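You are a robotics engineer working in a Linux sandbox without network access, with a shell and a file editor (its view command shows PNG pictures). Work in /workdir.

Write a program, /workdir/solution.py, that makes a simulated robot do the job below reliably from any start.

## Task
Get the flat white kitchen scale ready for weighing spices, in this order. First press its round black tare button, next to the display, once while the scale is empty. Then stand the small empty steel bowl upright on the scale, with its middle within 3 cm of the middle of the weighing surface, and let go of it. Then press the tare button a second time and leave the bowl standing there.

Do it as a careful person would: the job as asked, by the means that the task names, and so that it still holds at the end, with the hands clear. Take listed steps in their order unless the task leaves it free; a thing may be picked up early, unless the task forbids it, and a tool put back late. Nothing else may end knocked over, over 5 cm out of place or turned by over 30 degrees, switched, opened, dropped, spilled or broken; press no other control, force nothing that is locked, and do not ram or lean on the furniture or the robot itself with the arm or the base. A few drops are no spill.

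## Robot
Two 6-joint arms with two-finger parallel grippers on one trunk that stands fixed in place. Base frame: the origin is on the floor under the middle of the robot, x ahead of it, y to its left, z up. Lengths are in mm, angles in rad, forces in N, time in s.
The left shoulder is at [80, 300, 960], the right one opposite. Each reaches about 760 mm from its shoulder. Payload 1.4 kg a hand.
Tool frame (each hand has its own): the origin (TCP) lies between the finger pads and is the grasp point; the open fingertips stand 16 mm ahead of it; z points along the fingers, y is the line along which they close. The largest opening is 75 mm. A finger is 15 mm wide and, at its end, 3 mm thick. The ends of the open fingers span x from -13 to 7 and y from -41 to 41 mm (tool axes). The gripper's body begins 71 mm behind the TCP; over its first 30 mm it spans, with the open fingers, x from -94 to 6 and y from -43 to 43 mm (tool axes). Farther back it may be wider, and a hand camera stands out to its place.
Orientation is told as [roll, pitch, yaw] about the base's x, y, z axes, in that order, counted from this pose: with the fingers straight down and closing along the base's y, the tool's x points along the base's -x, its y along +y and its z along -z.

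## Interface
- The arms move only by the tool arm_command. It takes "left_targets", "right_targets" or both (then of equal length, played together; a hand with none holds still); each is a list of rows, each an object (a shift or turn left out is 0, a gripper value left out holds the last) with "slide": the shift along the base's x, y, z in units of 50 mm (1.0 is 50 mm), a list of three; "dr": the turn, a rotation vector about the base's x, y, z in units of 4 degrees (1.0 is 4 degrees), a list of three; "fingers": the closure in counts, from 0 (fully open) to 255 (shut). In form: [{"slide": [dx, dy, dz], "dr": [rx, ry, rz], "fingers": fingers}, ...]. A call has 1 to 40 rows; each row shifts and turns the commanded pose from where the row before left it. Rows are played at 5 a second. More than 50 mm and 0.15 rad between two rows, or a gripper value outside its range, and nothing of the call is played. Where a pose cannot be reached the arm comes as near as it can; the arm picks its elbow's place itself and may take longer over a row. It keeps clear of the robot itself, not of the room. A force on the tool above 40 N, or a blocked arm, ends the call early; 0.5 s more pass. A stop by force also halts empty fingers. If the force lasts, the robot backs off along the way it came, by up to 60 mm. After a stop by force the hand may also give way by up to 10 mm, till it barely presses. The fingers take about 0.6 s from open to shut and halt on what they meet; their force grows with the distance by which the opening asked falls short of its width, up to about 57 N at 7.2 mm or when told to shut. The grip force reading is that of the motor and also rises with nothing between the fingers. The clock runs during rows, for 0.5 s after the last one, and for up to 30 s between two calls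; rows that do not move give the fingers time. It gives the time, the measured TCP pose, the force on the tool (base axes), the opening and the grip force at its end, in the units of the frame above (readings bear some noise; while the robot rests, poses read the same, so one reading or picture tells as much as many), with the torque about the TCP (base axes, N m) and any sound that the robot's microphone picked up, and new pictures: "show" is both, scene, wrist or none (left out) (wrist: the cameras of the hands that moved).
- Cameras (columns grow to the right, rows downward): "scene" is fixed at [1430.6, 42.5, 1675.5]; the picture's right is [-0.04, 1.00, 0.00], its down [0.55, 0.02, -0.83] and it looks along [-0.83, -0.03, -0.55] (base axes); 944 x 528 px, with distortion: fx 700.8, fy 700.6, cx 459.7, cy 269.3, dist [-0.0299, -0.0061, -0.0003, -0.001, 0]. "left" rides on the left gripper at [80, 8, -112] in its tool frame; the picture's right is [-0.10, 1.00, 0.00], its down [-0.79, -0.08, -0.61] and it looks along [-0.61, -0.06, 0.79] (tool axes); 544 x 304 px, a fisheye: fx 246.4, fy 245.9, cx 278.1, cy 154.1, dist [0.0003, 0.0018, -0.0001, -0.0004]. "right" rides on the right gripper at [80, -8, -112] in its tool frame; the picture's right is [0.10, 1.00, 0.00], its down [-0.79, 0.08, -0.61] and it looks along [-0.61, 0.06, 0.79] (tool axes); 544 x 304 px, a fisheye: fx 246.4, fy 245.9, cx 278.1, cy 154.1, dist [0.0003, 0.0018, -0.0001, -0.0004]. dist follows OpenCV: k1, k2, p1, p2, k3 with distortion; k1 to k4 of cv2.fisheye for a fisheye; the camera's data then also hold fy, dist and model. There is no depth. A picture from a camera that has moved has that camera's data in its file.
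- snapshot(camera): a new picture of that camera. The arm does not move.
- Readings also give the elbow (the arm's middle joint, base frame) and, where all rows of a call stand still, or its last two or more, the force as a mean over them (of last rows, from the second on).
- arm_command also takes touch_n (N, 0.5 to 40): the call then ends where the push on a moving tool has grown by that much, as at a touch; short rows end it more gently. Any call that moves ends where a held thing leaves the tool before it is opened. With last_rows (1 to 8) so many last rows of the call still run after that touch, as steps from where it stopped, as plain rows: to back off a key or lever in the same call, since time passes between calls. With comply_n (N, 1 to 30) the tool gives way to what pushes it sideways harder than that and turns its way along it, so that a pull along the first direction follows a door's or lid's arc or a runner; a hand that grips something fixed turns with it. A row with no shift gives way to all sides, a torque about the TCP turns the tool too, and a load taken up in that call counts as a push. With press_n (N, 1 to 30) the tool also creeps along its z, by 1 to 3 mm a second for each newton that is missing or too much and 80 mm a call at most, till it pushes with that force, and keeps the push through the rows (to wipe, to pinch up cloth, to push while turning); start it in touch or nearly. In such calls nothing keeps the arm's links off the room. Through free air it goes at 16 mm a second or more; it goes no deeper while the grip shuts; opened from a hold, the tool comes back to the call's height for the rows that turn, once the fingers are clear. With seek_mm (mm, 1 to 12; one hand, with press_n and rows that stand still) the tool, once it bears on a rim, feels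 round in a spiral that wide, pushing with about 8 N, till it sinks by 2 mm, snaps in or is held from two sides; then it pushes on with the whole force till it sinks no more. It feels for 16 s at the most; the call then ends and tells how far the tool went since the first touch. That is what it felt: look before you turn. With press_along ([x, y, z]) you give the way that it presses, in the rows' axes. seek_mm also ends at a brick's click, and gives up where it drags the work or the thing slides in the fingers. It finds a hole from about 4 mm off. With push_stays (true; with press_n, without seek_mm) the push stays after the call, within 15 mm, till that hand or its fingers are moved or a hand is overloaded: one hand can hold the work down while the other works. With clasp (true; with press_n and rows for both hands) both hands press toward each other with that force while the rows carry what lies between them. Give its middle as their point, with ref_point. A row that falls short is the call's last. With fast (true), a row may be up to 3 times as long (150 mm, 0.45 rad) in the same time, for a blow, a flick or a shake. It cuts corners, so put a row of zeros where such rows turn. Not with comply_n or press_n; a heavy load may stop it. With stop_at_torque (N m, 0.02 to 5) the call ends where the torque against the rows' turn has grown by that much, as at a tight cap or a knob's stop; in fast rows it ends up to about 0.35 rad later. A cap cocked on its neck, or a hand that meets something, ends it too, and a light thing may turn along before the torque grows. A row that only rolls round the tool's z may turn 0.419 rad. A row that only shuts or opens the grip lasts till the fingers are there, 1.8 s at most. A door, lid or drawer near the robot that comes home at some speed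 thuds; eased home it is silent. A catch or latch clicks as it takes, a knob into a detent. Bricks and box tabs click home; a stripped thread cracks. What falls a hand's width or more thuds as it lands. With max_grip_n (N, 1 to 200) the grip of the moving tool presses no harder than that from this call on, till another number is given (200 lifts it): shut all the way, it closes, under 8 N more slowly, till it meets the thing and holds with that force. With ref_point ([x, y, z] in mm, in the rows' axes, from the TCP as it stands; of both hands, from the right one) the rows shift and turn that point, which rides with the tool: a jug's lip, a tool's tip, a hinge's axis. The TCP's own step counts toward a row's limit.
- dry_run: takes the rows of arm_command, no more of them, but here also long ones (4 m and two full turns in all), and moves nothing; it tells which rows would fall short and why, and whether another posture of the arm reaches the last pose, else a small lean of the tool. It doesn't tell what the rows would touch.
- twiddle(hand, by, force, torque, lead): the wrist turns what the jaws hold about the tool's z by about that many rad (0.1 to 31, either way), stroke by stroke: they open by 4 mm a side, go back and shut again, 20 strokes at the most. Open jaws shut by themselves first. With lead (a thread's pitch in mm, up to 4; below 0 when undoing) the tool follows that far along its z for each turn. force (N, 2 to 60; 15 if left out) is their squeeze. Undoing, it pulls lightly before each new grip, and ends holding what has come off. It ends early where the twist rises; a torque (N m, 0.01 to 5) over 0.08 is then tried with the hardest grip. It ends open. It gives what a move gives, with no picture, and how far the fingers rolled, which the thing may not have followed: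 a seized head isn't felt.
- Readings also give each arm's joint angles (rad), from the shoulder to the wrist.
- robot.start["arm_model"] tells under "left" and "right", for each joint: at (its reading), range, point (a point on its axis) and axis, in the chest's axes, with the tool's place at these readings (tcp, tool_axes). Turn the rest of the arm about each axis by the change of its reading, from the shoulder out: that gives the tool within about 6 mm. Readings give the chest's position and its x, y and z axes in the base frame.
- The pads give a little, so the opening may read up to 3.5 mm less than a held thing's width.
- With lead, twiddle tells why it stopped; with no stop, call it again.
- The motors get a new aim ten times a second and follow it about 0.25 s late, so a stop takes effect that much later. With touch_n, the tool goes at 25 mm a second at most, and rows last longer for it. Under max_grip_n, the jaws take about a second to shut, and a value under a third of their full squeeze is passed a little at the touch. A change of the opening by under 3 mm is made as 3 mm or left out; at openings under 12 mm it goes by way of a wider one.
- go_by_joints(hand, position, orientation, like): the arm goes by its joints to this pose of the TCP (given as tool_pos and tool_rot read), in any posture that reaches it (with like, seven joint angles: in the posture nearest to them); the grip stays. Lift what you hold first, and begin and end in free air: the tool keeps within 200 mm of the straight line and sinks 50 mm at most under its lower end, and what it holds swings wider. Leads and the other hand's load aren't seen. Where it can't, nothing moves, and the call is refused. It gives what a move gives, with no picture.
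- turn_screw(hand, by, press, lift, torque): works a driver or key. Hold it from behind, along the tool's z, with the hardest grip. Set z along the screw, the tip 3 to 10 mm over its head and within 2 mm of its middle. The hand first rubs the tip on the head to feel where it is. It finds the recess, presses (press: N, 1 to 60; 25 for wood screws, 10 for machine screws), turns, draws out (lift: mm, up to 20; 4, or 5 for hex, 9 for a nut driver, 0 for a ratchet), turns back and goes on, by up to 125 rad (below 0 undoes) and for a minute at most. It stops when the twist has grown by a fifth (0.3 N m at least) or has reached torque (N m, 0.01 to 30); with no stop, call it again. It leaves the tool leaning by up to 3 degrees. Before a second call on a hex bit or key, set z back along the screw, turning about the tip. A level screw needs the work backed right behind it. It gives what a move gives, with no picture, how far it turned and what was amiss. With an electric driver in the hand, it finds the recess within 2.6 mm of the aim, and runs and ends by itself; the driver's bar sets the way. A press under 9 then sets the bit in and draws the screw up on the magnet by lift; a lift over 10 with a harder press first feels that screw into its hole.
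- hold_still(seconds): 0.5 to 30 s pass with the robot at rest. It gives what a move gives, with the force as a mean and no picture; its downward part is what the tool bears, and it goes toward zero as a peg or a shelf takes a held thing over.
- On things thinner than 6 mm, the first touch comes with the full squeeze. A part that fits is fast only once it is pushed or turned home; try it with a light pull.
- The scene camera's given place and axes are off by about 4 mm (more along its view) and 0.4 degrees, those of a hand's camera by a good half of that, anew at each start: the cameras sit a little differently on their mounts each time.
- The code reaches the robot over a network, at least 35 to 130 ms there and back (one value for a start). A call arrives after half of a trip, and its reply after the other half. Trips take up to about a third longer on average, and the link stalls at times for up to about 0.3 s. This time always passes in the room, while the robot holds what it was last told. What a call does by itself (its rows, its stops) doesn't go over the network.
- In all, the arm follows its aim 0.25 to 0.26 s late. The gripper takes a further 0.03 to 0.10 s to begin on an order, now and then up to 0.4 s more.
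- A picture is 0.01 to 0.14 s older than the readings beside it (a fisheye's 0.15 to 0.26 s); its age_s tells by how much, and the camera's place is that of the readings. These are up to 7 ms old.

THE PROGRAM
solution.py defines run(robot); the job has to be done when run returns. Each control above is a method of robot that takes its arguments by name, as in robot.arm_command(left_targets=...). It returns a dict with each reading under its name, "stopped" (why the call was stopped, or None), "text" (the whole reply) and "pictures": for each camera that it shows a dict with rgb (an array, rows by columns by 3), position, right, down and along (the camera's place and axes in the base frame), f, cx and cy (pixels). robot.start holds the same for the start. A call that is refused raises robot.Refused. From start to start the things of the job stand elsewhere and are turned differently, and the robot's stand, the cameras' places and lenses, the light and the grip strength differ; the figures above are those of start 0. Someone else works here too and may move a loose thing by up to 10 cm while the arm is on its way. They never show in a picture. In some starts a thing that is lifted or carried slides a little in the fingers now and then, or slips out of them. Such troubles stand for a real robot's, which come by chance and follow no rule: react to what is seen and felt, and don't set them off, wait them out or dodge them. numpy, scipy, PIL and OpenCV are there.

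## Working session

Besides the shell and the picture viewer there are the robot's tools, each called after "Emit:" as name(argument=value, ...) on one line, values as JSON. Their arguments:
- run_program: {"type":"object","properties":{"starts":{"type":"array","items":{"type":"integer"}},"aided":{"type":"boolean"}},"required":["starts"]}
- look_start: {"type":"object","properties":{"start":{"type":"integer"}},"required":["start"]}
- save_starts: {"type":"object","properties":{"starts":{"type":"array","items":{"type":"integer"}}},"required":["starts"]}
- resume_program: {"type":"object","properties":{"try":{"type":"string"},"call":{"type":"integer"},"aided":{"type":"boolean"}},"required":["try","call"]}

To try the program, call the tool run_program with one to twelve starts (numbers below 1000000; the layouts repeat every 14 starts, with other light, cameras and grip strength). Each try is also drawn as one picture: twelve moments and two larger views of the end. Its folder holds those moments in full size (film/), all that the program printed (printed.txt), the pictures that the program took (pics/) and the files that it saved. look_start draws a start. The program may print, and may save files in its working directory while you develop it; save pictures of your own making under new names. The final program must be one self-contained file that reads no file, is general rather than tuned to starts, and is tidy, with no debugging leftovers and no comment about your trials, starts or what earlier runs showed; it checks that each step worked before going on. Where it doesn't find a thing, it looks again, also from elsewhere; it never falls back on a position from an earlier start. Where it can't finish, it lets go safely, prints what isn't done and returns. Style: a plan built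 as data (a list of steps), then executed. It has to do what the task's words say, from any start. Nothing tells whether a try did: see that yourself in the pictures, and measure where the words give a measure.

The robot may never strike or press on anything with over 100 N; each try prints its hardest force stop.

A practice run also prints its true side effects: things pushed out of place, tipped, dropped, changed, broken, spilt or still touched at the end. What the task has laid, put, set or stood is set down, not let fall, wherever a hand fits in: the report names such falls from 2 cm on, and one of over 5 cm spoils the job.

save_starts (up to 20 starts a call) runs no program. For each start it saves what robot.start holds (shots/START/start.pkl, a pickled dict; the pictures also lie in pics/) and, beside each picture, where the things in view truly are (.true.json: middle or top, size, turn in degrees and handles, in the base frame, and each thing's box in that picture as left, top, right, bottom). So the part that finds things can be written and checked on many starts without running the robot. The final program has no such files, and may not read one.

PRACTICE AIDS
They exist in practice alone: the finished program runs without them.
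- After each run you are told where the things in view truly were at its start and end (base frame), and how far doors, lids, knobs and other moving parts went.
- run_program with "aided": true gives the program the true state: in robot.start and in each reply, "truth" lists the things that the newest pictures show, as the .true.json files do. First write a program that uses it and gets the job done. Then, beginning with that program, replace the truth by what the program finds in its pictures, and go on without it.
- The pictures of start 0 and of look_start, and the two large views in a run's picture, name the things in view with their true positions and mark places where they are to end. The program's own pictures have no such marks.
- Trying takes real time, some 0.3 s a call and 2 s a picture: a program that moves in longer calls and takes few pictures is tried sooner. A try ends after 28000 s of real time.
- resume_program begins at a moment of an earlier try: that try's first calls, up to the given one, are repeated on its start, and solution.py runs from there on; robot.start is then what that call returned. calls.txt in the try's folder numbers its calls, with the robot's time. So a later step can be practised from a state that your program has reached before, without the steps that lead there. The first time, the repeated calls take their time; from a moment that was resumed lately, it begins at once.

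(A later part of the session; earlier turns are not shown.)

```bash
cd /workdir && cat build.sh && cat parts/0_head.py parts/e_job.py
```

```text
#!/bin/bash
cd /workdir/parts
if [ "$1" = final ]; then cat 0_head.py a_cam.py b_scale.py c_bowl.py d_arm.py e_job.py | grep -v '# DEV$' > ../solution.py
else cat 0_head.py a_cam.py b_scale.py c_bowl.py d_arm.py e_job.py z_dev.py $1 > ../solution.py; fi
python3 -m py_compile ../solution.py
"""Tare the kitchen scale, stand the steel bowl on it, and tare it again.

Lengths are in mm and angles in rad. The scene camera gives rough places. As the hands do not lie
quite where they are read, each last approach is steered by what the hand's own camera sees.
"""
from itertools import chain

import cv2
import numpy as np
from scipy.interpolate import PchipInterpolator
from scipy.ndimage import map_coordinates, maximum_filter
from scipy.spatial.transform import Rotation

UP = np.array([0.0, 0.0, 1.0])
TABLE_Z = 900.0

# The scale, in a frame at the middle of its top.
SCALE_HEIGHT = 18.0
SCALE_HALF, SCALE_CORNER = (85.0, 110.0), 21.0
DISPLAY_AT, DISPLAY_HALF = np.array([0.0, -86.0, 0.0]), (30.0, 12.0)
BUTTON_AT, BUTTON_RADIUS = np.array([55.0, -86.0, 3.0]), 9.0
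PAN_AT = np.array([0.0, 18.0, 0.0])

# The bowl; its wall is given as radius and height.
BOWL_HEIGHT, BOWL_MOUTH = 37.0, 36.0
BOWL_WALL = np.array([[20, 4], [26.5, 8], [31, 14], [34.3, 24], [37, 35]], float)
BOWL_FLARE = np.radians(14)

# The robot.
SIDES = {"left": 1, "right": -1}
UPPER_ARM, FOREARM = 264.0, 252.0
FINGERS_DOWN = np.diag([-1.0, 1.0, -1.0])
CAMERA_AT = np.array([80.0, 0.0, -112.0])
FULL_GAP = 75.0
JOINT_SLACK = 18.0  # what friction takes from a move that turns back

# The job.
WORKTOP_MIDDLE = np.array([550.0, 0.0, TABLE_Z + BOWL_HEIGHT])
SEARCH_PLACES = [WORKTOP_MIDDLE + [x, y, 0] for y in (120, 330, -120, -330) for x in (-100, 70)]
RIM_ON_PAN = PAN_AT + BOWL_HEIGHT * UP
TRAVEL_Z = 1020.0
PRESS_HOVER, PRESS_DEPTH = 20.0, 18.0  # the push begins this far over the button and is aimed this far under it
GREATEST_TILT = 53  # degrees; beyond it the hand's camera comes too near the worktop
CARRY_CLEARANCE = 16.0
CENTRED = 18.0
PRESS_AIMS = [(-1, 0), (-1, 0), (-6, 0), (4, 0), (-1, 6), (-1, -6)]  # ahead and left of the button's middle


class Unfinished(Exception):
    """A step could not be done."""


# ---------------------------------------------------------------- poses of the hands

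def least_tilt(hand, pose_for, lowest, highest):
    """The smallest tilt within these degrees at which pose_for(tilt) is comfortable, else the largest."""
    tilts = np.radians(np.arange(lowest, highest + 1))
    return next((tilt for tilt in tilts if comfortable(hand, *pose_for(tilt))), tilts[-1])


def viewing_pose(hand, point):
    """A pose from which the hand's camera looks steeply down on a point, clear of the fingers."""
    heading = bearing(hand, point)

    def pose_for(tilt):
        axes = tool_axes(heading, tilt)
        eye = point + turn("z", heading) @ np.array([-np.tan(tilt + 0.35), 0, 1]) * (215 - 150 * tilt)
        return eye - axes @ CAMERA_AT, axes

    return pose_for(least_tilt(hand, pose_for, 15, 52))


def pressing_axes(hand, scale):
    """The tool's axes for the button, with its body away from the pan, and its lowest point in tool axes."""
    button = placed(scale, BUTTON_AT)
    side = np.sign(np.cross(button - shoulder(hand), placed(scale, PAN_AT) - button)[2]) or 1
    tip = np.array([0, -3 * side, 16])

    def pose_for(tilt):
        axes = tool_axes(bearing(hand, button), tilt, roll=side * np.pi / 2)
        return button + 45 * UP - axes @ tip, axes

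    return pose_for(least_tilt(hand, pose_for, 25, 50))[1], tip


def grip_pose(hand, rim, tilt):
    """The tool's pose that pinches the bowl's wall on the hand's own side, leant along its flare."""
    side = SIDES[hand]
    heading = bearing(hand, rim) + side * 0.2
    return rim + turn("z", heading) @ [-5, 33.5 * side, -7], tool_axes(heading, tilt, lean=-side * BOWL_FLARE)


def grip_tilt(hand, rims):
    """One tilt at which the hand can hold the bowl at each of these places, and a little farther out."""
    rim = max(rims, key=lambda place: flat(place - shoulder(hand)))
    rim = rim + turn("z", bearing(hand, rim)) @ [15, 0, 10]
    return least_tilt(hand, lambda tilt: grip_pose(hand, rim, tilt), 35, GREATEST_TILT)


def nearest_hand(*places):
    """The hand with the shortest reach to these places."""
    return min(SIDES, key=lambda hand: max(flat(place - shoulder(hand)) for place in places))


def carrying_hand(rim, goal):
    """The hand on the bowl's side of the pan if it reaches both, else the nearest."""
    hand = "left" if rim[1] > goal[1] else "right"
    return hand if grip_tilt(hand, [rim, goal]) < np.radians(GREATEST_TILT) else nearest_hand(rim, goal)


# ---------------------------------------------------------------- the job

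class Job:
    """The steps of the job, with where the scale's top and the bowl's rim were last seen."""

    def __init__(self, robot):
        self.link = Link(robot)
        self.arms = {hand: Arm(self.link, hand) for hand in SIDES}
        self.scale = self.bowl = None

    @property
    def button(self):
        return placed(self.scale, BUTTON_AT)

    @property
    def goal(self):
        """Where the middle of the bowl's rim belongs."""
        return placed(self.scale, RIM_ON_PAN)

    def remember_scale(self, pose):
        self.scale = np.array([pose[0], pose[1], TABLE_Z + SCALE_HEIGHT, 0, 0, pose[5]])

    def remember_bowl(self, rim):
        on_scale = np.all(np.abs((rim - self.scale[:3]) @ frame(self.scale))[:2] < SCALE_HALF)
        self.bowl = np.array([rim[0], rim[1], TABLE_Z + BOWL_HEIGHT + SCALE_HEIGHT * on_scale])

    # Looking.

    def clear_hands(self):
        for arm in self.arms.values():
            arm.park()

    def use(self, hand):
        """That arm, with the other one out of its way."""
        for other in SIDES.keys() - {hand}:
            self.arms[other].park()
        return self.arms[hand]

    def overview(self):
        self.clear_hands()
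        return self.link.look("scene")

    def close_up(self, hand, place):
        arm = self.use(hand)
        arm.travel(*viewing_pose(hand, place), gap=0)
        return arm.look()

    def sightings(self, find):
        """The poses that find() makes out in the overview, and then from close by all over the worktop."""
        for place in 2 * [None, *SEARCH_PLACES]:
            if place is None:
                pose = find(self.overview(), WORKTOP_MIDDLE, 550)
            else:
                pose = find(self.close_up(nearest_hand(place), place), place, 200)
            if pose is not None:
                yield pose

    def locate_scale(self):
        scale = next(self.sightings(find_scale), None)
        if scale is None:
            raise Unfinished("the scale was not found")
        self.remember_scale(scale)

    def locate_bowl(self):
        """The arm that is to carry the bowl, and the middle of the rim as that arm's camera sees it."""
        for sighting in chain([] if self.bowl is None else [self.bowl], self.sightings(find_bowl)):
            self.remember_bowl(sighting[:3])
            for _ in range(3):
                place, hand = self.bowl, carrying_hand(self.bowl, self.goal)
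                bowl = find_bowl(self.close_up(hand, place), place, 170)
                if bowl is None:
                    break
                self.remember_bowl(bowl[:3])
                if flat(self.bowl - place) < 45:
                    return self.arms[hand], bowl[:3]
        raise Unfinished("the bowl was not found standing upright")

    def bowl_offset(self):
        """How far the bowl stands from the middle of the pan; infinite if it is not seen upright on the scale."""
        for look in (self.overview, lambda: self.close_up(nearest_hand(self.goal), self.goal)):
            view = look()
            scale = find_scale(view, self.button, 150, self.scale if view.on_hand else None)
            if scale is None:
                continue
            self.remember_scale(scale)
            bowl = find_bowl(view, placed(scale, RIM_ON_PAN), 60)
            if bowl is not None:
                self.remember_bowl(bowl[:3])
                note("offset", (bowl[:3] - placed(scale, RIM_ON_PAN)) @ frame(scale))  # DEV
                return flat((bowl[:3] - placed(scale, RIM_ON_PAN)) @ frame(scale))
        return np.inf

    # Pressing tare.

    def load_has_changed(self, loaded, shown):
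        """Whether the display or the scene camera tells that the bowl is not where it should be for this press."""
        if shown == ("zero" if loaded else "load"):
            return True
        bowl = find_bowl(self.link.look("scene"), self.bowl, 130) if loaded else None
        return bowl is not None and flat(bowl[:3] - self.bowl) > 15

    def push_button(self, aside, loaded, wary):
        """Steer the shut fingers over the button, push once and draw back. Whether the scale took the press."""
        arm = self.use(nearest_hand(self.button))
        axes, tip = pressing_axes(arm.hand, self.scale)
        heading = turn("z", bearing(arm.hand, self.button))
        arm.travel(self.button + heading @ [-20, 0, 85] - axes @ tip, axes, gap=0)
        clicks, scale, shown = self.link.clicks, self.scale, None

        def aim():
            nonlocal scale, shown
            view = arm.look()
            seen = find_scale(view, placed(scale, BUTTON_AT), 130, scale)
            if seen is None or self.link.clicks > clicks:
                return None
            scale, shown = seen, read_display(view, seen)
            note("aim", placed(scale, BUTTON_AT) + heading @ [*aside, 0] - arm.position - arm.axes @ tip)  # DEV
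            return placed(scale, BUTTON_AT) + heading @ [*aside, PRESS_HOVER] - arm.position - arm.axes @ tip

        way, depth = arm.descend(axes, aim), 0
        if way is not None and not (wary and self.load_has_changed(loaded, shown)):
            depth = PRESS_DEPTH
            arm.stroke(way - PRESS_HOVER * UP + depth * arm.down)
            if self.link.clicks == clicks:
                depth += 12
                arm.stroke(12 * arm.down)
            arm.stroke(-(depth + 10) * arm.down)
        arm.shift(60 * UP, pace=20, rest=2)
        view = arm.look()
        seen = find_scale(view, placed(scale, BUTTON_AT), 130, scale)
        shown_now = None if seen is None else read_display(view, seen)
        note("pressed", self.link.clicks - clicks, shown, shown_now)  # DEV
        if loaded and shown == "load" and shown_now is not None and (depth or self.link.clicks > clicks):
            return shown_now == "zero"
        return self.link.clicks > clicks

    def press_tare(self, loaded):
        """Press tare once, with the bowl on the scale or not. After a miss, look things over and aim anew."""
        for attempt, aside in enumerate(PRESS_AIMS):
            if self.push_button(aside, loaded, wary=attempt < 2):
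                return
            self.locate_scale()
            if loaded:
                self.keep_bowl_centred()
            elif self.bowl_offset() < np.inf:
                raise Unfinished("the scale is not empty")
        raise Unfinished("the tare button did not answer")

    # Moving the bowl.

    def pick_up(self, arm, rim):
        """Steer the fingers over the bowl's wall and pinch it. The rim's middle in tool axes, or None if missed."""
        tilt = grip_tilt(arm.hand, [self.bowl, self.goal])
        note("tilt", arm.hand, np.degrees(tilt))  # DEV

        def aim():
            nonlocal rim
            bowl = follow_bowl(arm.look(), np.r_[rim, 0, 0, 0])
            if bowl is None:
                return None
            rim = bowl[:3]
            return grip_pose(arm.hand, rim, tilt)[0] - arm.position

        position, axes = grip_pose(arm.hand, rim, tilt)
        arm.move(position + 65 * UP - 25 * arm.ahead, axes, pace=20, gap=42, rest=2)
        if arm.descend(axes, aim) is not None:
            arm.grip()
            if arm.holding:
                return (rim - arm.position) @ arm.axes
            arm.release()
        return None

    def carry(self, arm, held):
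        """Lift the bowl just clear of the scale and bring it over the pan in short legs. False if it slips out."""
        start, axes = arm.position + arm.axes @ held, arm.axes
        height = start[2] + self.goal[2] - self.bowl[2] + CARRY_CLEARANCE
        arm.shift((height - start[2] + JOINT_SLACK) * UP, pace=10, rest=2)
        slack = max(height + JOINT_SLACK - (arm.position + arm.axes @ held)[2], 0) / 2
        for _ in range(10):
            rim = arm.position + arm.axes @ held
            self.remember_bowl(rim)
            if not arm.holding:
                return False
            view = arm.look()
            bowl = follow_bowl(view, np.r_[rim, 0, 0, 0], 0.15)
            if bowl is not None:
                rim, held = bowl[:3], (bowl[:3] - arm.position) @ arm.axes
            if flat(self.goal - rim) < 40:
                self.sight_pan(view)
                if flat(self.goal - rim) < 9:
                    break
            rim = rim + (self.goal - rim) / np.ceil(flat(self.goal - rim) / 120)
            turned = turn("z", bearing(arm.hand, rim) - bearing(arm.hand, start)) @ axes
            arm.move(np.r_[rim[:2], height - slack] - turned @ held, turned, pace=18, rest=2)
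            slack = 0
        return arm.holding

    def sight_pan(self, view):
        """Take the scale's place from the carrying hand's picture, else from the scene camera."""
        scale = find_scale(view, self.button, 130, self.scale)
        if scale is None:
            scale = find_scale(self.link.look("scene"), self.button, 150)
        if scale is not None:
            self.remember_scale(scale)

    def stand_bowl(self):
        """Stand the bowl on the pan, taking it up anew if it is missed, slips out or ends off the middle."""
        for _ in range(8):
            arm, rim = self.locate_bowl()
            held = self.pick_up(arm, rim)
            if held is None:
                continue
            arrived = self.carry(arm, held)
            arm.set_down()
            arm.release()
            if arrived and self.bowl_offset() < CENTRED:
                return
        raise Unfinished("the bowl did not come to stand in the middle of the pan")

    def keep_bowl_centred(self):
        if self.bowl_offset() > CENTRED + 4:
            self.stand_bowl()

    def let_go(self):
        """Set down whatever is still held, and take the hands away."""
        for arm in self.arms.values():
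            if arm.gripping:
                arm.set_down()
                arm.release()
        self.clear_hands()


PLAN = [
    ("find the scale", Job.locate_scale, {}),
    ("press tare with the scale empty", Job.press_tare, {"loaded": False}),
    ("stand the bowl in the middle of the pan", Job.stand_bowl, {}),
    ("press tare with the bowl on the scale", Job.press_tare, {"loaded": True}),
    ("see that the bowl still stands there", Job.keep_bowl_centred, {}),
    ("take the hands away", Job.clear_hands, {}),
]


def run(robot):
    job = Job(robot)
    for number, (_, step, arguments) in enumerate(PLAN):
        note("STEP", PLAN[number][0])  # DEV
        try:
            step(job, **arguments)
        except (Unfinished, robot.Refused) as trouble:
            print(f"Stopped: {trouble}. Not done: {'; '.join(name for name, _, _ in PLAN[number:])}.")
            try:
                job.let_go()
            except (Unfinished, robot.Refused) as trouble:
                print(f"The hands may not be clear: {trouble}.")
            return
    print("Done: the bowl stands on the tared scale.")
```

```bash
cd /workdir && cat parts/d_arm.py parts/z_dev.py
```

```text
# ---------------------------------------------------------------- the arms

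def shoulder(hand):
    return np.array([60.0, 300.0 * SIDES[hand], 960.0])


def within_reach(points):
    """Whether these places lie before the robot, near enough for one of its hands."""
    nearest = np.min([np.linalg.norm(points - shoulder(hand), axis=-1) for hand in SIDES], axis=0)
    return (nearest < 800) & (points[..., 0] > 250)


def bearing(hand, point):
    return np.arctan2(*(point - shoulder(hand))[1::-1])


def tool_axes(heading, tilt, lean=0.0, roll=0.0):
    """The tool tilted outward from straight down along a heading, leant sideways and rolled."""
    return turn("z", heading) @ turn("x", lean) @ turn("y", -tilt) @ FINGERS_DOWN @ turn("z", roll)


def comfortable(hand, position, axes):
    """Whether a pose leaves the elbow bent and the wrist short of its end."""
    knuckle = position - axes @ [44.5, 0, 166] - shoulder(hand)
    out = unit(knuckle * [1, 1, 0])
    link = unit(np.array([axes[:, 2] @ out, axes[2, 2]]))
    wrist = np.array([knuckle @ out - 20, knuckle[2]]) - 74 * link
    span = np.linalg.norm(wrist)
    if span > UPPER_ARM + FOREARM - 19:
        return False
    forearm = np.arctan2(wrist[1], wrist[0]) - np.arccos(
        np.clip((span ** 2 + FOREARM ** 2 - UPPER_ARM ** 2) / (2 * span * FOREARM), -1, 1))
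    return forearm - np.arctan2(link[1], link[0]) < 1.7


class Arm:
    """One arm, moved from the pose that it reads."""

    def __init__(self, link, hand):
        self.link, self.hand = link, hand
        self.gripping = False

    @property
    def position(self):
        return np.array(self.link.state[self.hand + "_tool_pos"], float)

    @property
    def axes(self):
        return Rotation.from_euler("xyz", self.link.state[self.hand + "_tool_rot"]).as_matrix() @ FINGERS_DOWN

    @property
    def gap(self):
        return self.link.state[self.hand + "_finger_gap"]

    @property
    def holding(self):
        return self.gripping and self.gap > 1.5

    @property
    def ahead(self):
        """The level direction in which the fingers point."""
        return unit(self.axes[:, 2] * [1, 1, 0])

    @property
    def down(self):
        """The way to push straight down: a little inward, as the soft arm yields outward."""
        return -UP - 0.3 * self.ahead

    def play(self, parts, by, spin=np.zeros(3), gap=None):
        """Make a shift and a turn, in rows that each do these parts of them. True unless stopped."""
        rows = [{"slide": (part * by / 50).tolist(), "dr": (part * spin / np.radians(4)).tolist()} for part in parts]
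        if gap is not None:
            rows[0]["fingers"] = round(255 * (1 - gap / FULL_GAP))
        return not any(self.link.call("arm_command", **{self.hand + "_targets": rows[first:first + 40]})["stopped"]
                       for first in range(0, len(rows), 40))

    def shift(self, by, axes=None, pace=30.0, gap=None, rest=0):
        """Shift the tool and turn it to axes, easing in and out as the arm swings readily; pace is the longest row."""
        spin = np.zeros(3) if axes is None else Rotation.from_matrix(axes @ self.axes.T).as_rotvec()
        gentle = np.clip(2.2 * np.sqrt(flat(by) + 0.25 * abs(by[2])), 1, 9)
        count = int(np.ceil(max(np.pi / 2 * np.linalg.norm(by) / pace, 12 * np.linalg.norm(spin), gentle)))
        parts = np.diff(-np.cos(np.linspace(0, np.pi, count + 1))) / 2
        return self.play(np.r_[parts, np.zeros(rest)], np.asarray(by, float), spin, gap)

    def stroke(self, by):
        """Shift the tool at an even speed, so that it pushes through without a rebound."""
        count = int(np.ceil(np.linalg.norm(by) / 7))
        return self.play(np.full(count, 1 / count), by)

    def move(self, position, axes=None, **how):
        return self.shift(position - self.position, axes, **how)

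    def rise(self):
        """Up to where the hand clears all that is on the worktop, drawing in where the arm needs it."""
        height = TRAVEL_Z - self.position[2]
        if height > 25:
            strained = not comfortable(self.hand, self.position + height * UP, self.axes)
            inward = unit((shoulder(self.hand) - self.position) * [1, 1, 0])
            self.shift(height * (UP + 0.45 * strained * inward), pace=25)

    def travel(self, position, axes, gap=None):
        """Go to a pose over the worktop, and come to rest there."""
        for _ in range(2):
            self.rise()
            if self.move(position, axes, pace=45, gap=gap, rest=2):
                return
        raise Unfinished(f"the {self.hand} hand was stopped on its way")

    def park(self):
        """Swing the arm out to its side, where it hides nothing from the scene camera."""
        heading = 1.1 * SIDES[self.hand]
        position = shoulder(self.hand) + turn("z", heading) @ [280, 0, 80]
        if np.linalg.norm(position - self.position) > 40:
            self.travel(position, tool_axes(heading, 0.3))

    def descend(self, axes, aim):
        """Step down along the way that aim() sees anew each time. The way still left, or None if it is lost."""
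        for _ in range(8):
            way = aim()
            if way is None or (way[2] > -4 and flat(way) < 3.5):
                return way
            drop = max(-way[2], 0) * (0.55 if way[2] < -20 else 1)
            if not self.shift([way[0], way[1], -drop], axes, pace=12, rest=2):
                return None
        way = aim()
        return way if way is not None and flat(way) < 7 and way[2] > -7 else None

    def grip(self):
        self.shift(np.zeros(3), gap=0, rest=2)
        self.gripping = True

    def set_down(self):
        """Lower what is held until the hand sinks no more."""
        heights = [self.position[2]]
        while self.holding and len(heights) < 25:
            self.shift(4 * self.down)
            heights.append(self.position[2])
            if len(heights) > 5 and heights[-4] - heights[-1] < 2.5:
                break

    def release(self):
        """Ease the push, open, and draw the fingers up and back."""
        self.shift(-6 * self.down)
        self.shift(np.zeros(3), gap=36, rest=1)
        self.gripping = False
        self.shift(30 * UP, pace=10)
        self.shift(35 * UP - 25 * self.ahead, pace=14)

    def look(self):
        return self.link.look(self.hand)


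class Link:
    """The calls to the robot, with its last readings and the clicks that it has heard."""

    def __init__(self, robot):
        self.robot, self.state, self.clicks = robot, dict(robot.start), 0

    def call(self, name, **arguments):
        reply = getattr(self.robot, name)(**arguments)
        record(name, arguments, reply)  # DEV
        self.state.update(reply)
        self.clicks += sum(line.count("click") for line in reply["text"].splitlines() if line.startswith("heard"))
        return reply

    def look(self, camera):
        return View(self.call("snapshot", camera=camera)["pictures"][camera])




import pickle
LOG = []; CANDS = []; LINES = []
np.set_printoptions(suppress=True, precision=1, linewidth=200)
def say(*a): LINES.append(' '.join(str(x) for x in a))
def note(*a):
    say('  ', *[round(float(x), 2) if isinstance(x, (float, np.floating)) else x for x in a]); LOG.append(('note', a, None))
def record(name, args, reply):
    LOG.append((name, args, reply))
    extra = [l[:160] for l in reply['text'].split('\n') if not l.startswith(('left_', 'right_', 'chest', 'clock', 'left joints allow', 'right joints allow', 'truth', 'taken'))]
    n = len([l for l in LOG if l[0] != 'note']) - 1
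    if name == 'arm_command':
        h = 'left' if 'left_targets' in args else 'right'
        d = np.sum([r['slide'] for r in args[h + '_targets']], 0) * 50
        say(n, reply['clock'], h[0], d, '->', reply[h + '_tool_pos'], 'gap', reply[h + '_finger_gap'], reply['stopped'] or '', extra or '')
    else:
        t = [th for th in reply.get('truth', []) if th['name'] == 'small steel bowl']
        say(n, 'look', args.get('camera'), *(['truth', t[0]['centre'], t[0]['tilt']] if t else []), extra or '')
_run = run
def run(robot):
    LOG.append(('start', None, robot.start))
    try:
        _run(robot)
    finally:
        pickle.dump(LOG, open('log.pkl', 'wb'))
        print('clicks', sum(l[2]['text'].count('click') for l in LOG if l[0] == 'arm_command'), 'grips', sum(l[0] == 'arm_command' and len(r) == 3 and r[0].get('fingers') == 255 and not any(r[0]['slide']) for l in LOG if l[0] == 'arm_command' for r in l[1].values()), [l[2]['stopped'] for l in LOG if l[0] == 'arm_command' and l[2]['stopped']])
        open('dev.txt', 'w').write('\n'.join(LINES) + '\n')
```

```bash
cd /workdir && cat parts/a_cam.py parts/b_scale.py parts/c_bowl.py
```

```text
# ---------------------------------------------------------------- cameras

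def unit(v):
    return v / (np.linalg.norm(v, axis=-1, keepdims=True) + 1e-9)


def flat(v):
    """The level length of a vector."""
    return float(np.hypot(v[0], v[1]))


def turn(axis, angle):
    return Rotation.from_euler(axis, angle).as_matrix()


def ring(radius, count):
    """Points of a level circle about the origin."""
    a = np.linspace(0, 2 * np.pi, count, endpoint=False)
    return radius * np.stack([np.cos(a), np.sin(a), 0 * a], -1)


def nudges(sizes):
    """No shift, and a shift of these sizes either way along each axis."""
    return np.vstack([np.zeros(3), np.diag(sizes), -np.diag(sizes)])


def sample(image, uv):
    """Values of a one-channel image at pixel positions; NaN outside."""
    return map_coordinates(image, [uv[..., 1], uv[..., 0]], order=1, cval=np.nan)


class View:
    """A picture with its camera model."""

    def __init__(self, picture):
        self.position = np.array(picture["position"], float)
        u, _, vt = np.linalg.svd(np.array([picture[k] for k in ("right", "down", "along")], float))
        self.axes = u @ vt
        self.focal = np.array([picture["f"], picture.get("fy", picture["f"])])
        self.centre = np.array([picture["cx"], picture["cy"]])
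        self.dist = np.append(np.array(picture.get("dist", []), float), np.zeros(5))
        self.on_hand = picture.get("model") == "fisheye"
        rgb = np.asarray(picture["rgb"], np.float32)
        self.light = np.log(cv2.GaussianBlur(rgb.mean(2), (0, 0), 0.6) + 20)
        self.blue = np.log(cv2.GaussianBlur(rgb[..., 2], (0, 0), 0.8) + 20)  # the last to be washed out
        self.busy = np.log(cv2.GaussianBlur(np.hypot(*np.gradient(self.light)), (0, 0), 0.8) + 0.01)
        r, g, b = np.log(cv2.GaussianBlur(rgb, (0, 0), 0.9) + 20).transpose(2, 0, 1)
        self.green = g - (r + b) / 2
        self.warm = r - b

    def project(self, points):
        q = (np.asarray(points, float) - self.position) @ self.axes.T
        k = self.dist
        if self.on_hand:
            r = np.hypot(q[..., 0], q[..., 1]) + 1e-9
            t = np.arctan2(r, q[..., 2])
            xy = q[..., :2] * (t * np.polyval([k[3], k[2], k[1], k[0], 1], t * t) / r)[..., None]
        else:
            depth = np.maximum(q[..., 2], 1.0)
            x, y = np.clip(q[..., 0] / depth, -1.5, 1.5), np.clip(q[..., 1] / depth, -1.5, 1.5)
            r2 = x * x + y * y
            gain = np.polyval([k[4], k[1], k[0], 1], r2)
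            xy = np.stack([x * gain + 2 * k[2] * x * y + k[3] * (r2 + 2 * x * x),
                           y * gain + 2 * k[3] * x * y + k[2] * (r2 + 2 * y * y)], -1)
        return xy * self.focal + self.centre

    def values(self, channel, points):
        return sample(channel, self.project(points))


def level_grid(middle, reach, height, step):
    """A square grid of points on a level plane."""
    d = np.arange(-reach, reach + step, step)
    x, y = np.meshgrid(middle[0] + d, middle[1] + d, indexing="ij")
    return np.stack([x, y, np.full_like(x, height)], -1)


def peaks(score, spacing, count):
    """Flat indices of the highest local maxima."""
    score = np.nan_to_num(score, nan=-np.inf)
    found = np.flatnonzero((score == maximum_filter(score, spacing)) & np.isfinite(score))
    return found[np.argsort(-score.ravel()[found])[:count]]


def fit_edges(view, channel, edges, guess, spread, reaches):
    """Fit a pose (x, y, z, roll, pitch, yaw) so that a model's edges lie on the picture's.

    edges holds pairs of points along the edges, points just beside them, and for each whether that
    side is lighter (1) or may be either (0). Returns the pose and, for each point, 1 where
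    an edge was met, 0 where none was, and NaN where it is out of the picture.
    """
    pose = guess.copy()
    for reach in reaches:
        points, beside, sign = placed(pose, edges[0]), placed(pose, edges[1]), edges[2]
        uv = view.project(points[:, 0])
        along = unit(view.project(points[:, 1]) - uv)
        normal = np.stack([along[:, 1], -along[:, 0]], -1)
        normal *= np.sign(((view.project(beside) - uv) * normal).sum(1))[:, None]
        steps = np.arange(-reach - 0.5, reach + 0.6, 0.25)
        profile = sample(channel, uv[:, None] + steps[None, :, None] * normal[:, None])
        slope = np.nan_to_num(profile[:, 4:] - profile[:, :-4])
        slope = np.where(sign[:, None] == 0, np.abs(slope), slope * sign[:, None])
        steps = steps[2:-2]
        crest = slope >= maximum_filter(slope, (1, 3))
        crest[:, [0, -1]] = False
        merit = np.sqrt(np.maximum(slope, 0)) * crest * np.exp(-0.7 * (steps / reach) ** 2)
        best = merit.argmax(1)
        strength = (slope * crest)[np.arange(len(best)), best]
        weight = np.clip((strength - 0.01) / 0.04, 0, 1)
        edge = uv + steps[best][:, None] * normal
        soft = max(0.5, reach / 4)

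        def misses(p):
            return ((view.project(placed(p, edges[0][:, 0])) - edge) * normal).sum(1)

        for _ in range(3):
            miss = misses(pose)
            slopes = np.stack([misses(pose + 1e-3 * d) - miss for d in np.diag(spread)], 1) / 1e-3
            trust = weight / (1 + (miss / soft) ** 2) / (3 * soft) ** 2
            pull = slopes.T @ (trust * miss) + (pose - guess) / spread
            pose = pose - spread * np.linalg.solve(slopes.T @ (trust[:, None] * slopes) + np.eye(6), pull)
    near = max(1.0, 1.1 * view.focal[0] / np.linalg.norm(pose[:3] - view.position))
    met = (np.abs(misses(pose)) < near) & (weight > 0.3)
    return pose, np.where(np.isnan(profile).any(1), np.nan, met)


def frame(pose):
    """The axes of a pose (x, y, z, roll, pitch, yaw)."""
    return Rotation.from_euler("XYZ", pose[3:]).as_matrix()


def placed(pose, points):
    """Points of a model, brought to a pose."""
    return points @ frame(pose).T + pose[:3]


def share(met):
    """The part of the outline in the picture that met an edge."""
    return np.nansum(met) / max(np.isfinite(met).sum(), 0.4 * len(met), 1)


# ---------------------------------------------------------------- finding the scale

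def rounded_box(half_x, half_y, radius, spacing):
    """Points along a rounded rectangle, and their outward normals."""
    points, normals = [], []
    for quarter in range(4):
        a, b = (half_x, half_y) if quarter % 2 == 0 else (half_y, half_x)
        straight = [([a, y, 0], [1, 0, 0]) for y in np.arange(radius - b + 2, b - radius - 1, spacing)]
        corner = [([a - radius, b - radius, 0] + radius * n, n) for n in ring(1, 20)[1:5] if radius]
        for point, normal in straight + corner:
            points.append(turn("z", quarter * np.pi / 2) @ point)
            normals.append(turn("z", quarter * np.pi / 2) @ normal)
    return np.array(points), np.array(normals)


def scale_edges():
    """The edges of the top (part 0), the display (1) and the button (2), in the scale's own frame."""
    top, top_out = rounded_box(*SCALE_HALF, SCALE_CORNER, 6)
    display, display_out = rounded_box(*DISPLAY_HALF, 0, 4)
    points = np.vstack([top, display + DISPLAY_AT, ring(BUTTON_RADIUS, 24) + BUTTON_AT - [0, 0, 1]])
    out = np.vstack([top_out, display_out, ring(1, 24)])
    parts = np.repeat([0, 1, 2], [len(top), len(display), 24])
    return (np.stack([points, points + 0.5 * np.cross(UP, out)], 1), points + 0.5 * out, np.sign(parts)), parts


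SCALE_EDGES, SCALE_PARTS = scale_edges()


def scale_guesses(view, middle, reach):
    """Likely poses of the scale: a dark round spot on white with a green display beside it."""
    grid = level_grid(middle, reach, TABLE_Z + SCALE_HEIGHT, 2.0)
    light = view.values(view.light, grid)
    usable = np.isfinite(light) & within_reach(grid)
    light = np.nan_to_num(light).astype(np.float32)
    spot = cv2.GaussianBlur(light, (0, 0), 7) - cv2.GaussianBlur(light, (0, 0), 3)
    spots = grid.reshape(-1, 3)[peaks(np.where(usable, spot, np.nan), 9, 150)]
    if not len(spots):
        return []

    button = BUTTON_AT * [1, 1, 0]
    parts = {"button": ring(6, 10),
             "collar": ring(14, 12),
             "display": np.array([[x, y, 0] for x in (-25, -21, 21, 25) for y in (-6, 0, 6)]) + DISPLAY_AT - button,
             "white": np.array([[x, y, 0] for x in (-50, -25, 0, 25, 50) for y in (-66, -56)]
                               + [[x, -86, 0] for x in (-62, -50, 38)]) - button}
    shapes = [(yaw, size) for yaw in np.radians(np.arange(-180, 180, 4))
              for size in ((0.84, 0.92, 1, 1.09, 1.19) if view.on_hand else (1,))]
    frames = np.array([size * turn("z", yaw).T for yaw, size in shapes])
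    uv = {name: view.project(spots[:, None, None] + points @ frames) for name, points in parts.items()}
    white = sample(view.light, uv["white"])
    green = sample(view.green, uv["display"]) - sample(view.green, uv["white"]).mean(-1, keepdims=True)
    dark = np.median(sample(view.light, uv["collar"]), -1) - sample(view.light, uv["button"]).mean(-1)
    score = (np.minimum(dark / 0.5, 1) * np.clip(green / 0.08, -1, 1).mean(-1) * (dark > 0)
             - 2 * white.std(-1) - np.abs(sample(view.light, uv["display"]).mean(-1) - white.mean(-1) + 0.15))
    score = np.nan_to_num(score, nan=-9)
    guesses = []
    for i in np.argsort(-score.max(1))[:3]:
        yaw, size = shapes[score[i].argmax()]
        at = view.position + (spots[i] - view.position) / size
        if score[i].max() > 0:
            guesses.append(np.r_[at - turn("z", yaw) @ button, 0, 0, yaw])
    return guesses


def find_scale(view, middle, reach, expected=None):
    """The pose of the scale's top, with its button within reach of middle or about as expected, or None."""
    spread = np.array([15, 15, 12, 0.07, 0.07, 0.08] if view.on_hand else [15, 15, 4, 0.007, 0.007, 0.1])
    reaches = (14, 10, 7, 4, 3, 2) if view.on_hand else (6, 4, 3, 2)
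    trials = [(guess, reaches) for guess in scale_guesses(view, middle, reach)]
    if expected is not None:
        trials += [(expected + np.r_[shift, 0, 0, 0], (24, 18) + reaches) for shift in nudges([18, 18, 12])]
    best, best_merit = None, 1.3 if expected is None else 0.95
    for guess, reaches in trials:
        pose, met = fit_edges(view, view.blue, SCALE_EDGES, guess, spread, reaches)
        top, display, button = (share(met[SCALE_PARTS == part]) for part in range(3))
        merit = top + 0.4 * display + 0.6 * button
        CANDS.append((merit, pose, top, display, button))  # DEV
        if merit > best_merit:
            best, best_merit = pose, merit
        if merit > 1.6:
            break
    note('find_scale', view.on_hand, None if best is None else np.r_[best[:3], np.degrees(best[3:])], best_merit)  # DEV
    return best


def read_display(view, scale):
    """Whether the display shows "zero" or a "load", by the width of its digits and unit; None if unclear."""
    x, y = np.meshgrid(np.arange(-28, 28.1, 0.5), np.arange(-8, 8.1, 1.0), indexing="ij")
    light = np.nan_to_num(view.values(view.light, placed(scale, np.stack([x, y, 0 * x], -1) + DISPLAY_AT)))
    inked = x[(light < np.percentile(light, 70) - 0.35).sum(1) >= 2, 0]
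    width = np.ptp(inked) if len(inked) else 0
    note("display", width)  # DEV
    return "zero" if 24 < width < 33 else "load" if 37 < width < 54 else None


# ---------------------------------------------------------------- finding the bowl

BOWL_PATCH = np.vstack([ring(r, n) for r, n in ((6, 4), (14, 10), (22, 16), (30, 26), (43, 28), (53, 24))])[:, :2]


def bowl_edges(view, guess):
    """The edges of the rim and of the wall's silhouette, as seen with the rim's middle near guess."""
    eye = (view.position - guess[:3]) @ frame(guess)
    toward = np.arctan2(eye[1], eye[0])
    out = ring(1, 48) @ turn("z", toward).T
    points, normals, tangents = [BOWL_MOUTH * out], [out], [np.cross(UP, out)]
    z = np.linspace(BOWL_WALL[0, 1], BOWL_WALL[-1, 1], 20)
    wall = PchipInterpolator(BOWL_WALL[:, 1], BOWL_WALL[:, 0])
    r, flare, z = wall(z), wall(z, 1), z - BOWL_HEIGHT
    cosine = (r + flare * (eye[2] - z)) / np.hypot(eye[0], eye[1])
    shown = np.abs(cosine) < 1
    for side in (1, -1):
        a = toward + side * np.arccos(cosine[shown])
        points.append(np.stack([r[shown] * np.cos(a), r[shown] * np.sin(a), z[shown]], -1))
        normals.append(unit(np.stack([np.cos(a), np.sin(a), -flare[shown]], -1)))
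        tangents.append(unit(np.cross(normals[-1], eye - points[-1])))
    points, normals, tangents = np.vstack(points), np.vstack(normals), np.vstack(tangents)
    sign = (np.arange(len(points)) < len(out)).astype(float)
    return np.stack([points, points + 0.5 * tangents], 1), points + 0.5 * normals, sign


def bowl_likeness(view, places):
    """How much the picture looks like the empty steel bowl with its rim's middle at these places.

    Seen through its mouth, the wall is dark, most of all at the sides, and the floor is light;
    the inside is full of reflections, and the worktop around it is plain.
    """
    eye = view.position - places
    toward = unit(eye * [1, 1, 0])
    near, side = BOWL_PATCH.T
    uv = view.project(places[:, None] + near[:, None] * toward[:, None] + side[:, None] * np.cross(UP, toward)[:, None])
    inside = np.hypot(near, side) < BOWL_MOUTH
    outer_wall = ~inside & (near > 0) & (np.abs(side) < 33)
    floor = 27 * np.hypot(eye[:, :1], eye[:, 1:2]) / np.maximum(eye[:, 2:], 1)
    wall = np.clip((np.hypot(near - floor, 1.15 * side) - 22) / 10, 0, 1)
    darkness = (0.5 + 0.5 * (side / 30) ** 2) * np.clip(1.1 + near / 70, 0, 1)
    shade = np.where(inside, -0.12 - wall * darkness, -0.3 * outer_wall)
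    light, busy = sample(view.light, uv), sample(view.busy, uv)
    seen = np.isfinite(light)

    def mean(values, where):
        return np.where(where, values, 0).sum(1) / (where.sum(1) + 1e-9)

    light, shade = light - mean(light, seen)[:, None], shade - mean(shade, seen)[:, None]
    match = mean(light * shade, seen) / np.sqrt((mean(light ** 2, seen) + 0.01) * mean(shade ** 2, seen) + 1e-9)
    texture = mean(busy, seen & inside) - mean(busy, seen & ~inside & ~outer_wall)
    return (match + 0.45 * np.minimum(texture, 1.6)) * (match > 0.1) * (seen.mean(1) > 0.6)


def steel_tint(view, pose):
    """From 0 to 1, how near the colour within the rim is to that of steel on this worktop."""
    inside = placed(pose, np.vstack([ring(r, r) for r in (6, 14, 22, 30)]))
    around = placed(pose, ring(52, 36))
    tint = [np.median(np.nan_to_num(view.values(c, inside) - np.median(np.nan_to_num(view.values(c, around)))))
            for c in (view.green, view.warm)]
    return float(np.prod(np.clip([(0.1 - abs(tint[0] - 0.01)) / 0.04, (0.25 - abs(tint[1] - 0.06)) / 0.1], 0, 1)))


def fit_bowl(view, guess, tilt_spread):
    """The bowl's pose near a guess, and the parts of its rim and of its silhouette that were met."""
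    spread = np.array([15, 15, 10 if view.on_hand else 1, tilt_spread, tilt_spread, 1e-4])
    edges = bowl_edges(view, guess)
    pose, met = fit_edges(view, view.light, edges, guess, spread, (12, 9, 6, 4, 3) if view.on_hand else (5, 4, 3, 2, 2))
    return pose, share(met[edges[2] > 0]), share(met[edges[2] == 0])


def find_bowl(view, middle, reach):
    """The pose of the upright bowl's rim, about level with middle and within reach of it, or None."""
    guesses = []
    for dz in np.arange(-21, 22, 7) if view.on_hand else (0,):
        grid = level_grid(middle, reach, middle[2] + dz, 5.0)
        score = np.array([bowl_likeness(view, row) for row in grid]) * within_reach(grid)
        guesses += [(score.ravel()[i], grid.reshape(-1, 3)[i]) for i in peaks(score, 7, 10)]
    best, best_merit = None, 1.85
    for _, at in sorted(guesses, key=lambda g: -g[0])[:10]:
        pose, rim, wall = fit_bowl(view, np.r_[at, 0, 0, 0], 0.04 if view.on_hand else 0.007)
        merit = (bowl_likeness(view, pose[None, :3])[0] + rim + 0.5 * wall) * steel_tint(view, pose)
        CANDS.append((merit, pose, rim, wall))  # DEV
        if merit > best_merit:
            best, best_merit = pose, merit
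    note("find_bowl", view.on_hand, best, best_merit)  # DEV
    return best


def follow_bowl(view, guess, tilt_spread=0.04):
    """The bowl's pose in a close picture, if it is still near the guess, or None."""
    fits = [fit_bowl(view, guess + np.r_[shift, 0, 0, 0], tilt_spread) for shift in nudges([7, 7, 7])]
    pose, rim, wall = max(fits, key=lambda fit: fit[1] + fit[2])
    note("follow_bowl", pose[:3], pose[:3] - guess[:3], np.degrees(pose[3:5]), np.array([rim, wall]) * 100)  # DEV
    return pose if rim + wall > 0.9 else None
```

```bash
cd /workdir && ls runs/ | tail -15; ls runs/013_start16; cat runs/013_start16/dev.txt | cut -c1-170 | head -230
```

```text
012_start7
012_start8
012_start9
013_start10
013_start11
013_start12
013_start13
013_start14
013_start15
013_start16
013_start17
013_start18
013_start19
013_start20
013_start22
calls.txt
dev.txt
film
film.png
log.pkl
pics
printed.txt
solution.py
   STEP find the scale
1 2.6 l [-60.4   0.1 134.2] -> [249.3, 298.6, 1017.2] gap 74.9  
2 6.4 l [-62.3 250.9  22.8] -> [186.1, 546.5, 1042.0] gap 74.9  
3 9.1 r [-60.9   0.2 135.3] -> [242.8, -300.1, 1016.9] gap 74.9  
4 12.9 r [ -55.8 -249.4   23.1] -> [184.9, -547.8, 1042.5] gap 74.9  
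5 look scene truth [495.0, 159.0, 918.0] 0 
   find_scale False [601.  -42.2 914.5  -0.1  -0.2  -0. ] 1.94
   STEP press tare with the scale empty
6 18.7 r [444.7 412.  -22. ] -> [628.8, -140.0, 1023.1] gap 0.0  
7 look right truth [495.0, 159.0, 918.0] 0 
   find_scale True [599.3 -40.  900.7  -2.6   3.3  -1.4] 1.83
   display 29.0
   aim [  15.3   10.5 -104. ]
8 21.8 r [ 15.3  10.5 -46.2] -> [645.7, -129.7, 983.2] gap 0.0  
9 look right truth [495.0, 159.0, 918.0] 0 
   find_scale True [601.1 -37.2 902.2  -2.4   3.3  -1.3] 1.88
   display 29.0
   aim [  0.1   3.  -63.2]
10 24.6 r [  0.1   3.  -23.7] -> [647.1, -127.0, 958.8] gap 0.0  
11 look right truth [495.0, 159.0, 918.0] 0 
   find_scale True [601.9 -36.2 902.2  -2.5   3.3  -1.2] 1.96
   display 29.0
   aim [ -0.2   1.3 -38.5]
12 27.1 r [ -0.2   1.3 -18.5] -> [646.8, -125.8, 941.7] gap 0.0  
13 look right truth [495.0, 159.0, 918.0] 0 
   find_scale True [603.  -35.6 902.2  -2.7   3.4  -1.3] 1.91
   display 29.0
   aim [  1.2   0.7 -21. ]
14 29.3 r [ -4.   -0.8 -39. ] -> [650.3, -123.8, 916.8] gap 0.0  ['heard: click']
15 30.9 r [ 8.1  2.4 28. ] -> [650.6, -123.4, 925.2] gap 0.0  
16 33.8 r [ 0.  0. 60.] -> [650.3, -122.6, 977.6] gap 0.0  
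17 look right truth [495.0, 159.0, 918.0] 0 
   find_scale True [601.8 -37.4 903.2  -2.6   3.   -1.1] 1.86
   display 29.0
   pressed 1 zero zero
   STEP stand the bowl in the middle of the pan
18 36.8 r [-18.3  -5.5  42.4] -> [633.2, -127.8, 1011.8] gap 0.0  
19 42.3 r [-446.2 -421.7   28.2] -> [186.4, -547.6, 1052.8] gap 0.0  
20 look scene truth [495.0, 159.0, 918.0] 0 
   find_bowl False [497.3 153.8 937.    0.   -0.   -0. ] 2.31
21 48.8 l [ 291.6 -386.9  -19.5] -> [478.1, 166.2, 1025.5] gap 0.0  
22 look left truth [495.0, 159.0, 918.0] 0 
   find_bowl True [501.8 150.4 943.2   0.   -0.    0. ] 2.45
   tilt left 49.0
23 53.0 l [ -0.8  25.9 -24.3] -> [477.5, 189.2, 996.0] gap 41.6  
24 look left truth [405.0, 175.0, 918.0] 0 
   follow_bowl [501.  145.9 953.7] [-0.8 -4.5 10.5] [-0.1 -0.2] [14.6  8.3]
25 56.1 l [  3.5 -31.7  26.4] -> [480.7, 158.8, 1028.4] gap 0.0  
26 look left truth [405.0, 175.0, 918.0] 0 
   find_bowl True None 1.85
27 61.9 l [-293.7  390.7   11.6] -> [187.6, 546.6, 1036.3] gap 0.0  
28 look scene truth [405.0, 175.0, 918.0] 0 
   find_bowl False [408.2 169.  937.    0.   -0.    0. ] 2.2
29 67.9 l [ 204.7 -371.6  -11. ] -> [390.8, 178.6, 1028.7] gap 0.0  
30 look left truth [405.0, 175.0, 918.0] 0 
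   find_bowl True [412.1 165.1 940.3  -0.   -0.   -0. ] 2.45
   tilt left 49.0
31 72.1 l [ -1.6  29.1 -30.4] -> [391.2, 206.0, 995.2] gap 41.6  
32 look left truth [405.0, 175.0, 918.0] 0 
   follow_bowl [404.8 173.2 951.5] [-7.2  8.1 11.2] [ 0.6 -1.7] [70.8 91.7]
33 75.4 l [ 13.8   1.1 -27.9] -> [403.6, 205.5, 973.1] gap 41.6  
34 look left truth [405.0, 175.0, 918.0] 0 
   follow_bowl [403.8 173.3 949. ] [-1.   0.1 -2.5] [ 0.9 -2.8] [83.3 97.4]
35 77.9 l [  0.3   1.7 -17.1] -> [403.9, 206.8, 954.5] gap 41.6  
36 look left truth [405.0, 175.0, 918.0] 0 
   follow_bowl [401.7 173.6 950.1] [-2.1  0.3  1.1] [-0.3 -1.1] [60.4 95. ]
37 80.1 l [ -2.    0.7 -11.4] -> [402.7, 208.9, 942.2] gap 41.6  
38 look left truth [405.0, 175.0, 918.0] 0 
   follow_bowl [402.3 173.2 948.6] [ 0.6 -0.4 -1.4] [ 0.7 -3. ] [75.  97.5]
39 81.8 l [0. 0. 0.] -> [402.6, 208.2, 942.0] gap 4.5  
40 84.6 l [ 0.  0. 52.] -> [399.6, 208.4, 983.4] gap 4.5  
41 look left truth [399.0, 178.0, 961.0] 4 
   follow_bowl [397.9 175.6 990.1] [-1.5  2.3  0.3] [-3.3 -3.4] [58.3 85. ]
42 87.8 l [ 70.7 -66.9 -13. ] -> [469.1, 145.0, 974.8] gap 4.5  
43 look left truth [466.0, 118.0, 952.0] 4 
   follow_bowl [461.2 114.3 983.4] [-3.2  1.8  1.8] [ 1.6 -1. ] [45.8 90. ]
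44 90.9 l [ 71.6 -69.8  -0.9] -> [542.5, 75.3, 977.4] gap 4.5  
45 look left truth [539.0, 50.0, 954.0] 5 
   follow_bowl [532.7  45.3 986.6] [-0.3  0.1  0.6] [1.  0.3] [35.4 95. ]
46 93.9 l [ 69.6 -70.   -4.1] -> [613.0, 5.6, 975.7] gap 4.5  
47 look left truth [608.0, -18.0, 951.0] 4 
   follow_bowl [602.6 -24.6 984.4] [ 0.8 -0.7 -0.8] [1.2 0.6] [39.6 97.5]
   find_scale True [598.3 -49.5 932.1  -1.2  -4.2  -0. ] 1.35
48 95.8 l [-1.   0.6 -4. ] -> [612.8, 5.7, 974.7] gap 4.5  
49 97.2 l [-1.   0.6 -4. ] -> [611.5, 6.0, 962.5] gap 4.5  
50 98.6 l [-1.   0.6 -4. ] -> [613.8, 5.0, 962.9] gap 4.5  
51 100.1 l [-1.   0.6 -4. ] -> [613.8, 4.2, 963.1] gap 4.5  
52 101.5 l [-1.   0.6 -4. ] -> [615.3, 3.1, 962.8] gap 4.5  
53 103.1 l [ 1.5 -1.   6. ] -> [610.1, 5.6, 962.3] gap 4.5  
54 104.3 l [0. 0. 0.] -> [610.2, 5.7, 963.6] gap 35.5  
55 106.4 l [ 0.  0. 30.] -> [610.4, 4.9, 994.4] gap 35.5  
56 108.8 l [-21.   13.5  35. ] -> [591.9, 16.4, 1016.7] gap 35.5  
57 114.6 l [-404.9  533.1   23.3] -> [185.1, 550.4, 1048.0] gap 35.5  
58 look scene truth [606.0, -18.0, 936.0] 0 
   find_scale False [601.1 -42.5 914.8  -0.1  -0.2  -0. ] 1.94
   find_bowl False [606.4 -18.7 951.7   0.   -0.    0. ] 2.23
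   offset [ 5.4  5.8 -0. ]
   STEP press tare with the bowl on the scale
59 120.5 r [443.2 412.8 -33.4] -> [625.5, -137.9, 1023.2] gap 0.0  
60 look right truth [606.0, -18.0, 936.0] 0 
   find_scale True [599.  -40.4 899.9  -2.9   3.2  -1.3] 1.84
   display 40.5
   aim [  18.7    8.  -104.3]
61 123.7 r [ 18.7   8.  -46.3] -> [646.2, -130.2, 980.5] gap 0.0  
62 look right truth [606.0, -18.0, 936.0] 0 
   find_scale True [601.6 -37.2 903.3  -1.6   3.6  -1.6] 1.82
   display 41.0
   aim [ -0.3   3.2 -60.6]
63 126.5 r [ -0.3   3.2 -22.4] -> [648.0, -127.9, 955.3] gap 0.0  
64 look right truth [606.0, -18.0, 936.0] 0 
   find_scale True [602.1 -36.2 902.   -2.7   3.1  -1.1] 1.92
   display 41.0
   aim [ -0.6   2.4 -34.6]
65 129.1 r [ -0.6   2.4 -14.6] -> [647.2, -125.8, 941.9] gap 0.0  
66 look right truth [606.0, -18.0, 936.0] 0 
   find_scale True [602.4 -35.4 902.2  -2.6   3.1  -1.1] 1.93
   display 41.5
   aim [  0.5   1.2 -21.2]
67 look scene truth [606.0, -18.0, 936.0] 0 
   find_bowl False [607.4 -20.4 955.    0.   -0.    0. ] 2.31
68 131.8 r [ -4.7  -0.3 -39.2] -> [649.3, -122.6, 917.4] gap 0.0  ['heard: click']
69 133.4 r [ 8.1  2.3 28. ] -> [650.3, -121.3, 928.7] gap 0.0  
70 136.3 r [ 0.  0. 60.] -> [650.2, -120.8, 982.1] gap 0.0  
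71 look right truth [606.0, -18.0, 936.0] 0 
   find_scale True [601.8 -37.4 904.2  -2.1   3.2  -1.2] 1.89
   display 29.0
   pressed 1 load zero
   STEP see that the bowl still stands there
72 139.1 r [-16.3  -5.   37.9] -> [635.4, -124.7, 1008.4] gap 0.0  
73 144.5 r [-448.4 -424.8   31.6] -> [185.4, -547.4, 1053.4] gap 0.0  
74 look scene truth [606.0, -18.0, 936.0] 0 
   find_scale False [601.  -42.2 914.5  -0.1  -0.2  -0. ] 1.94
   find_bowl False [606.3 -18.5 951.5   0.   -0.    0. ] 2.22
   offset [ 5.4  5.6 -0. ]
   STEP take the hands away
```

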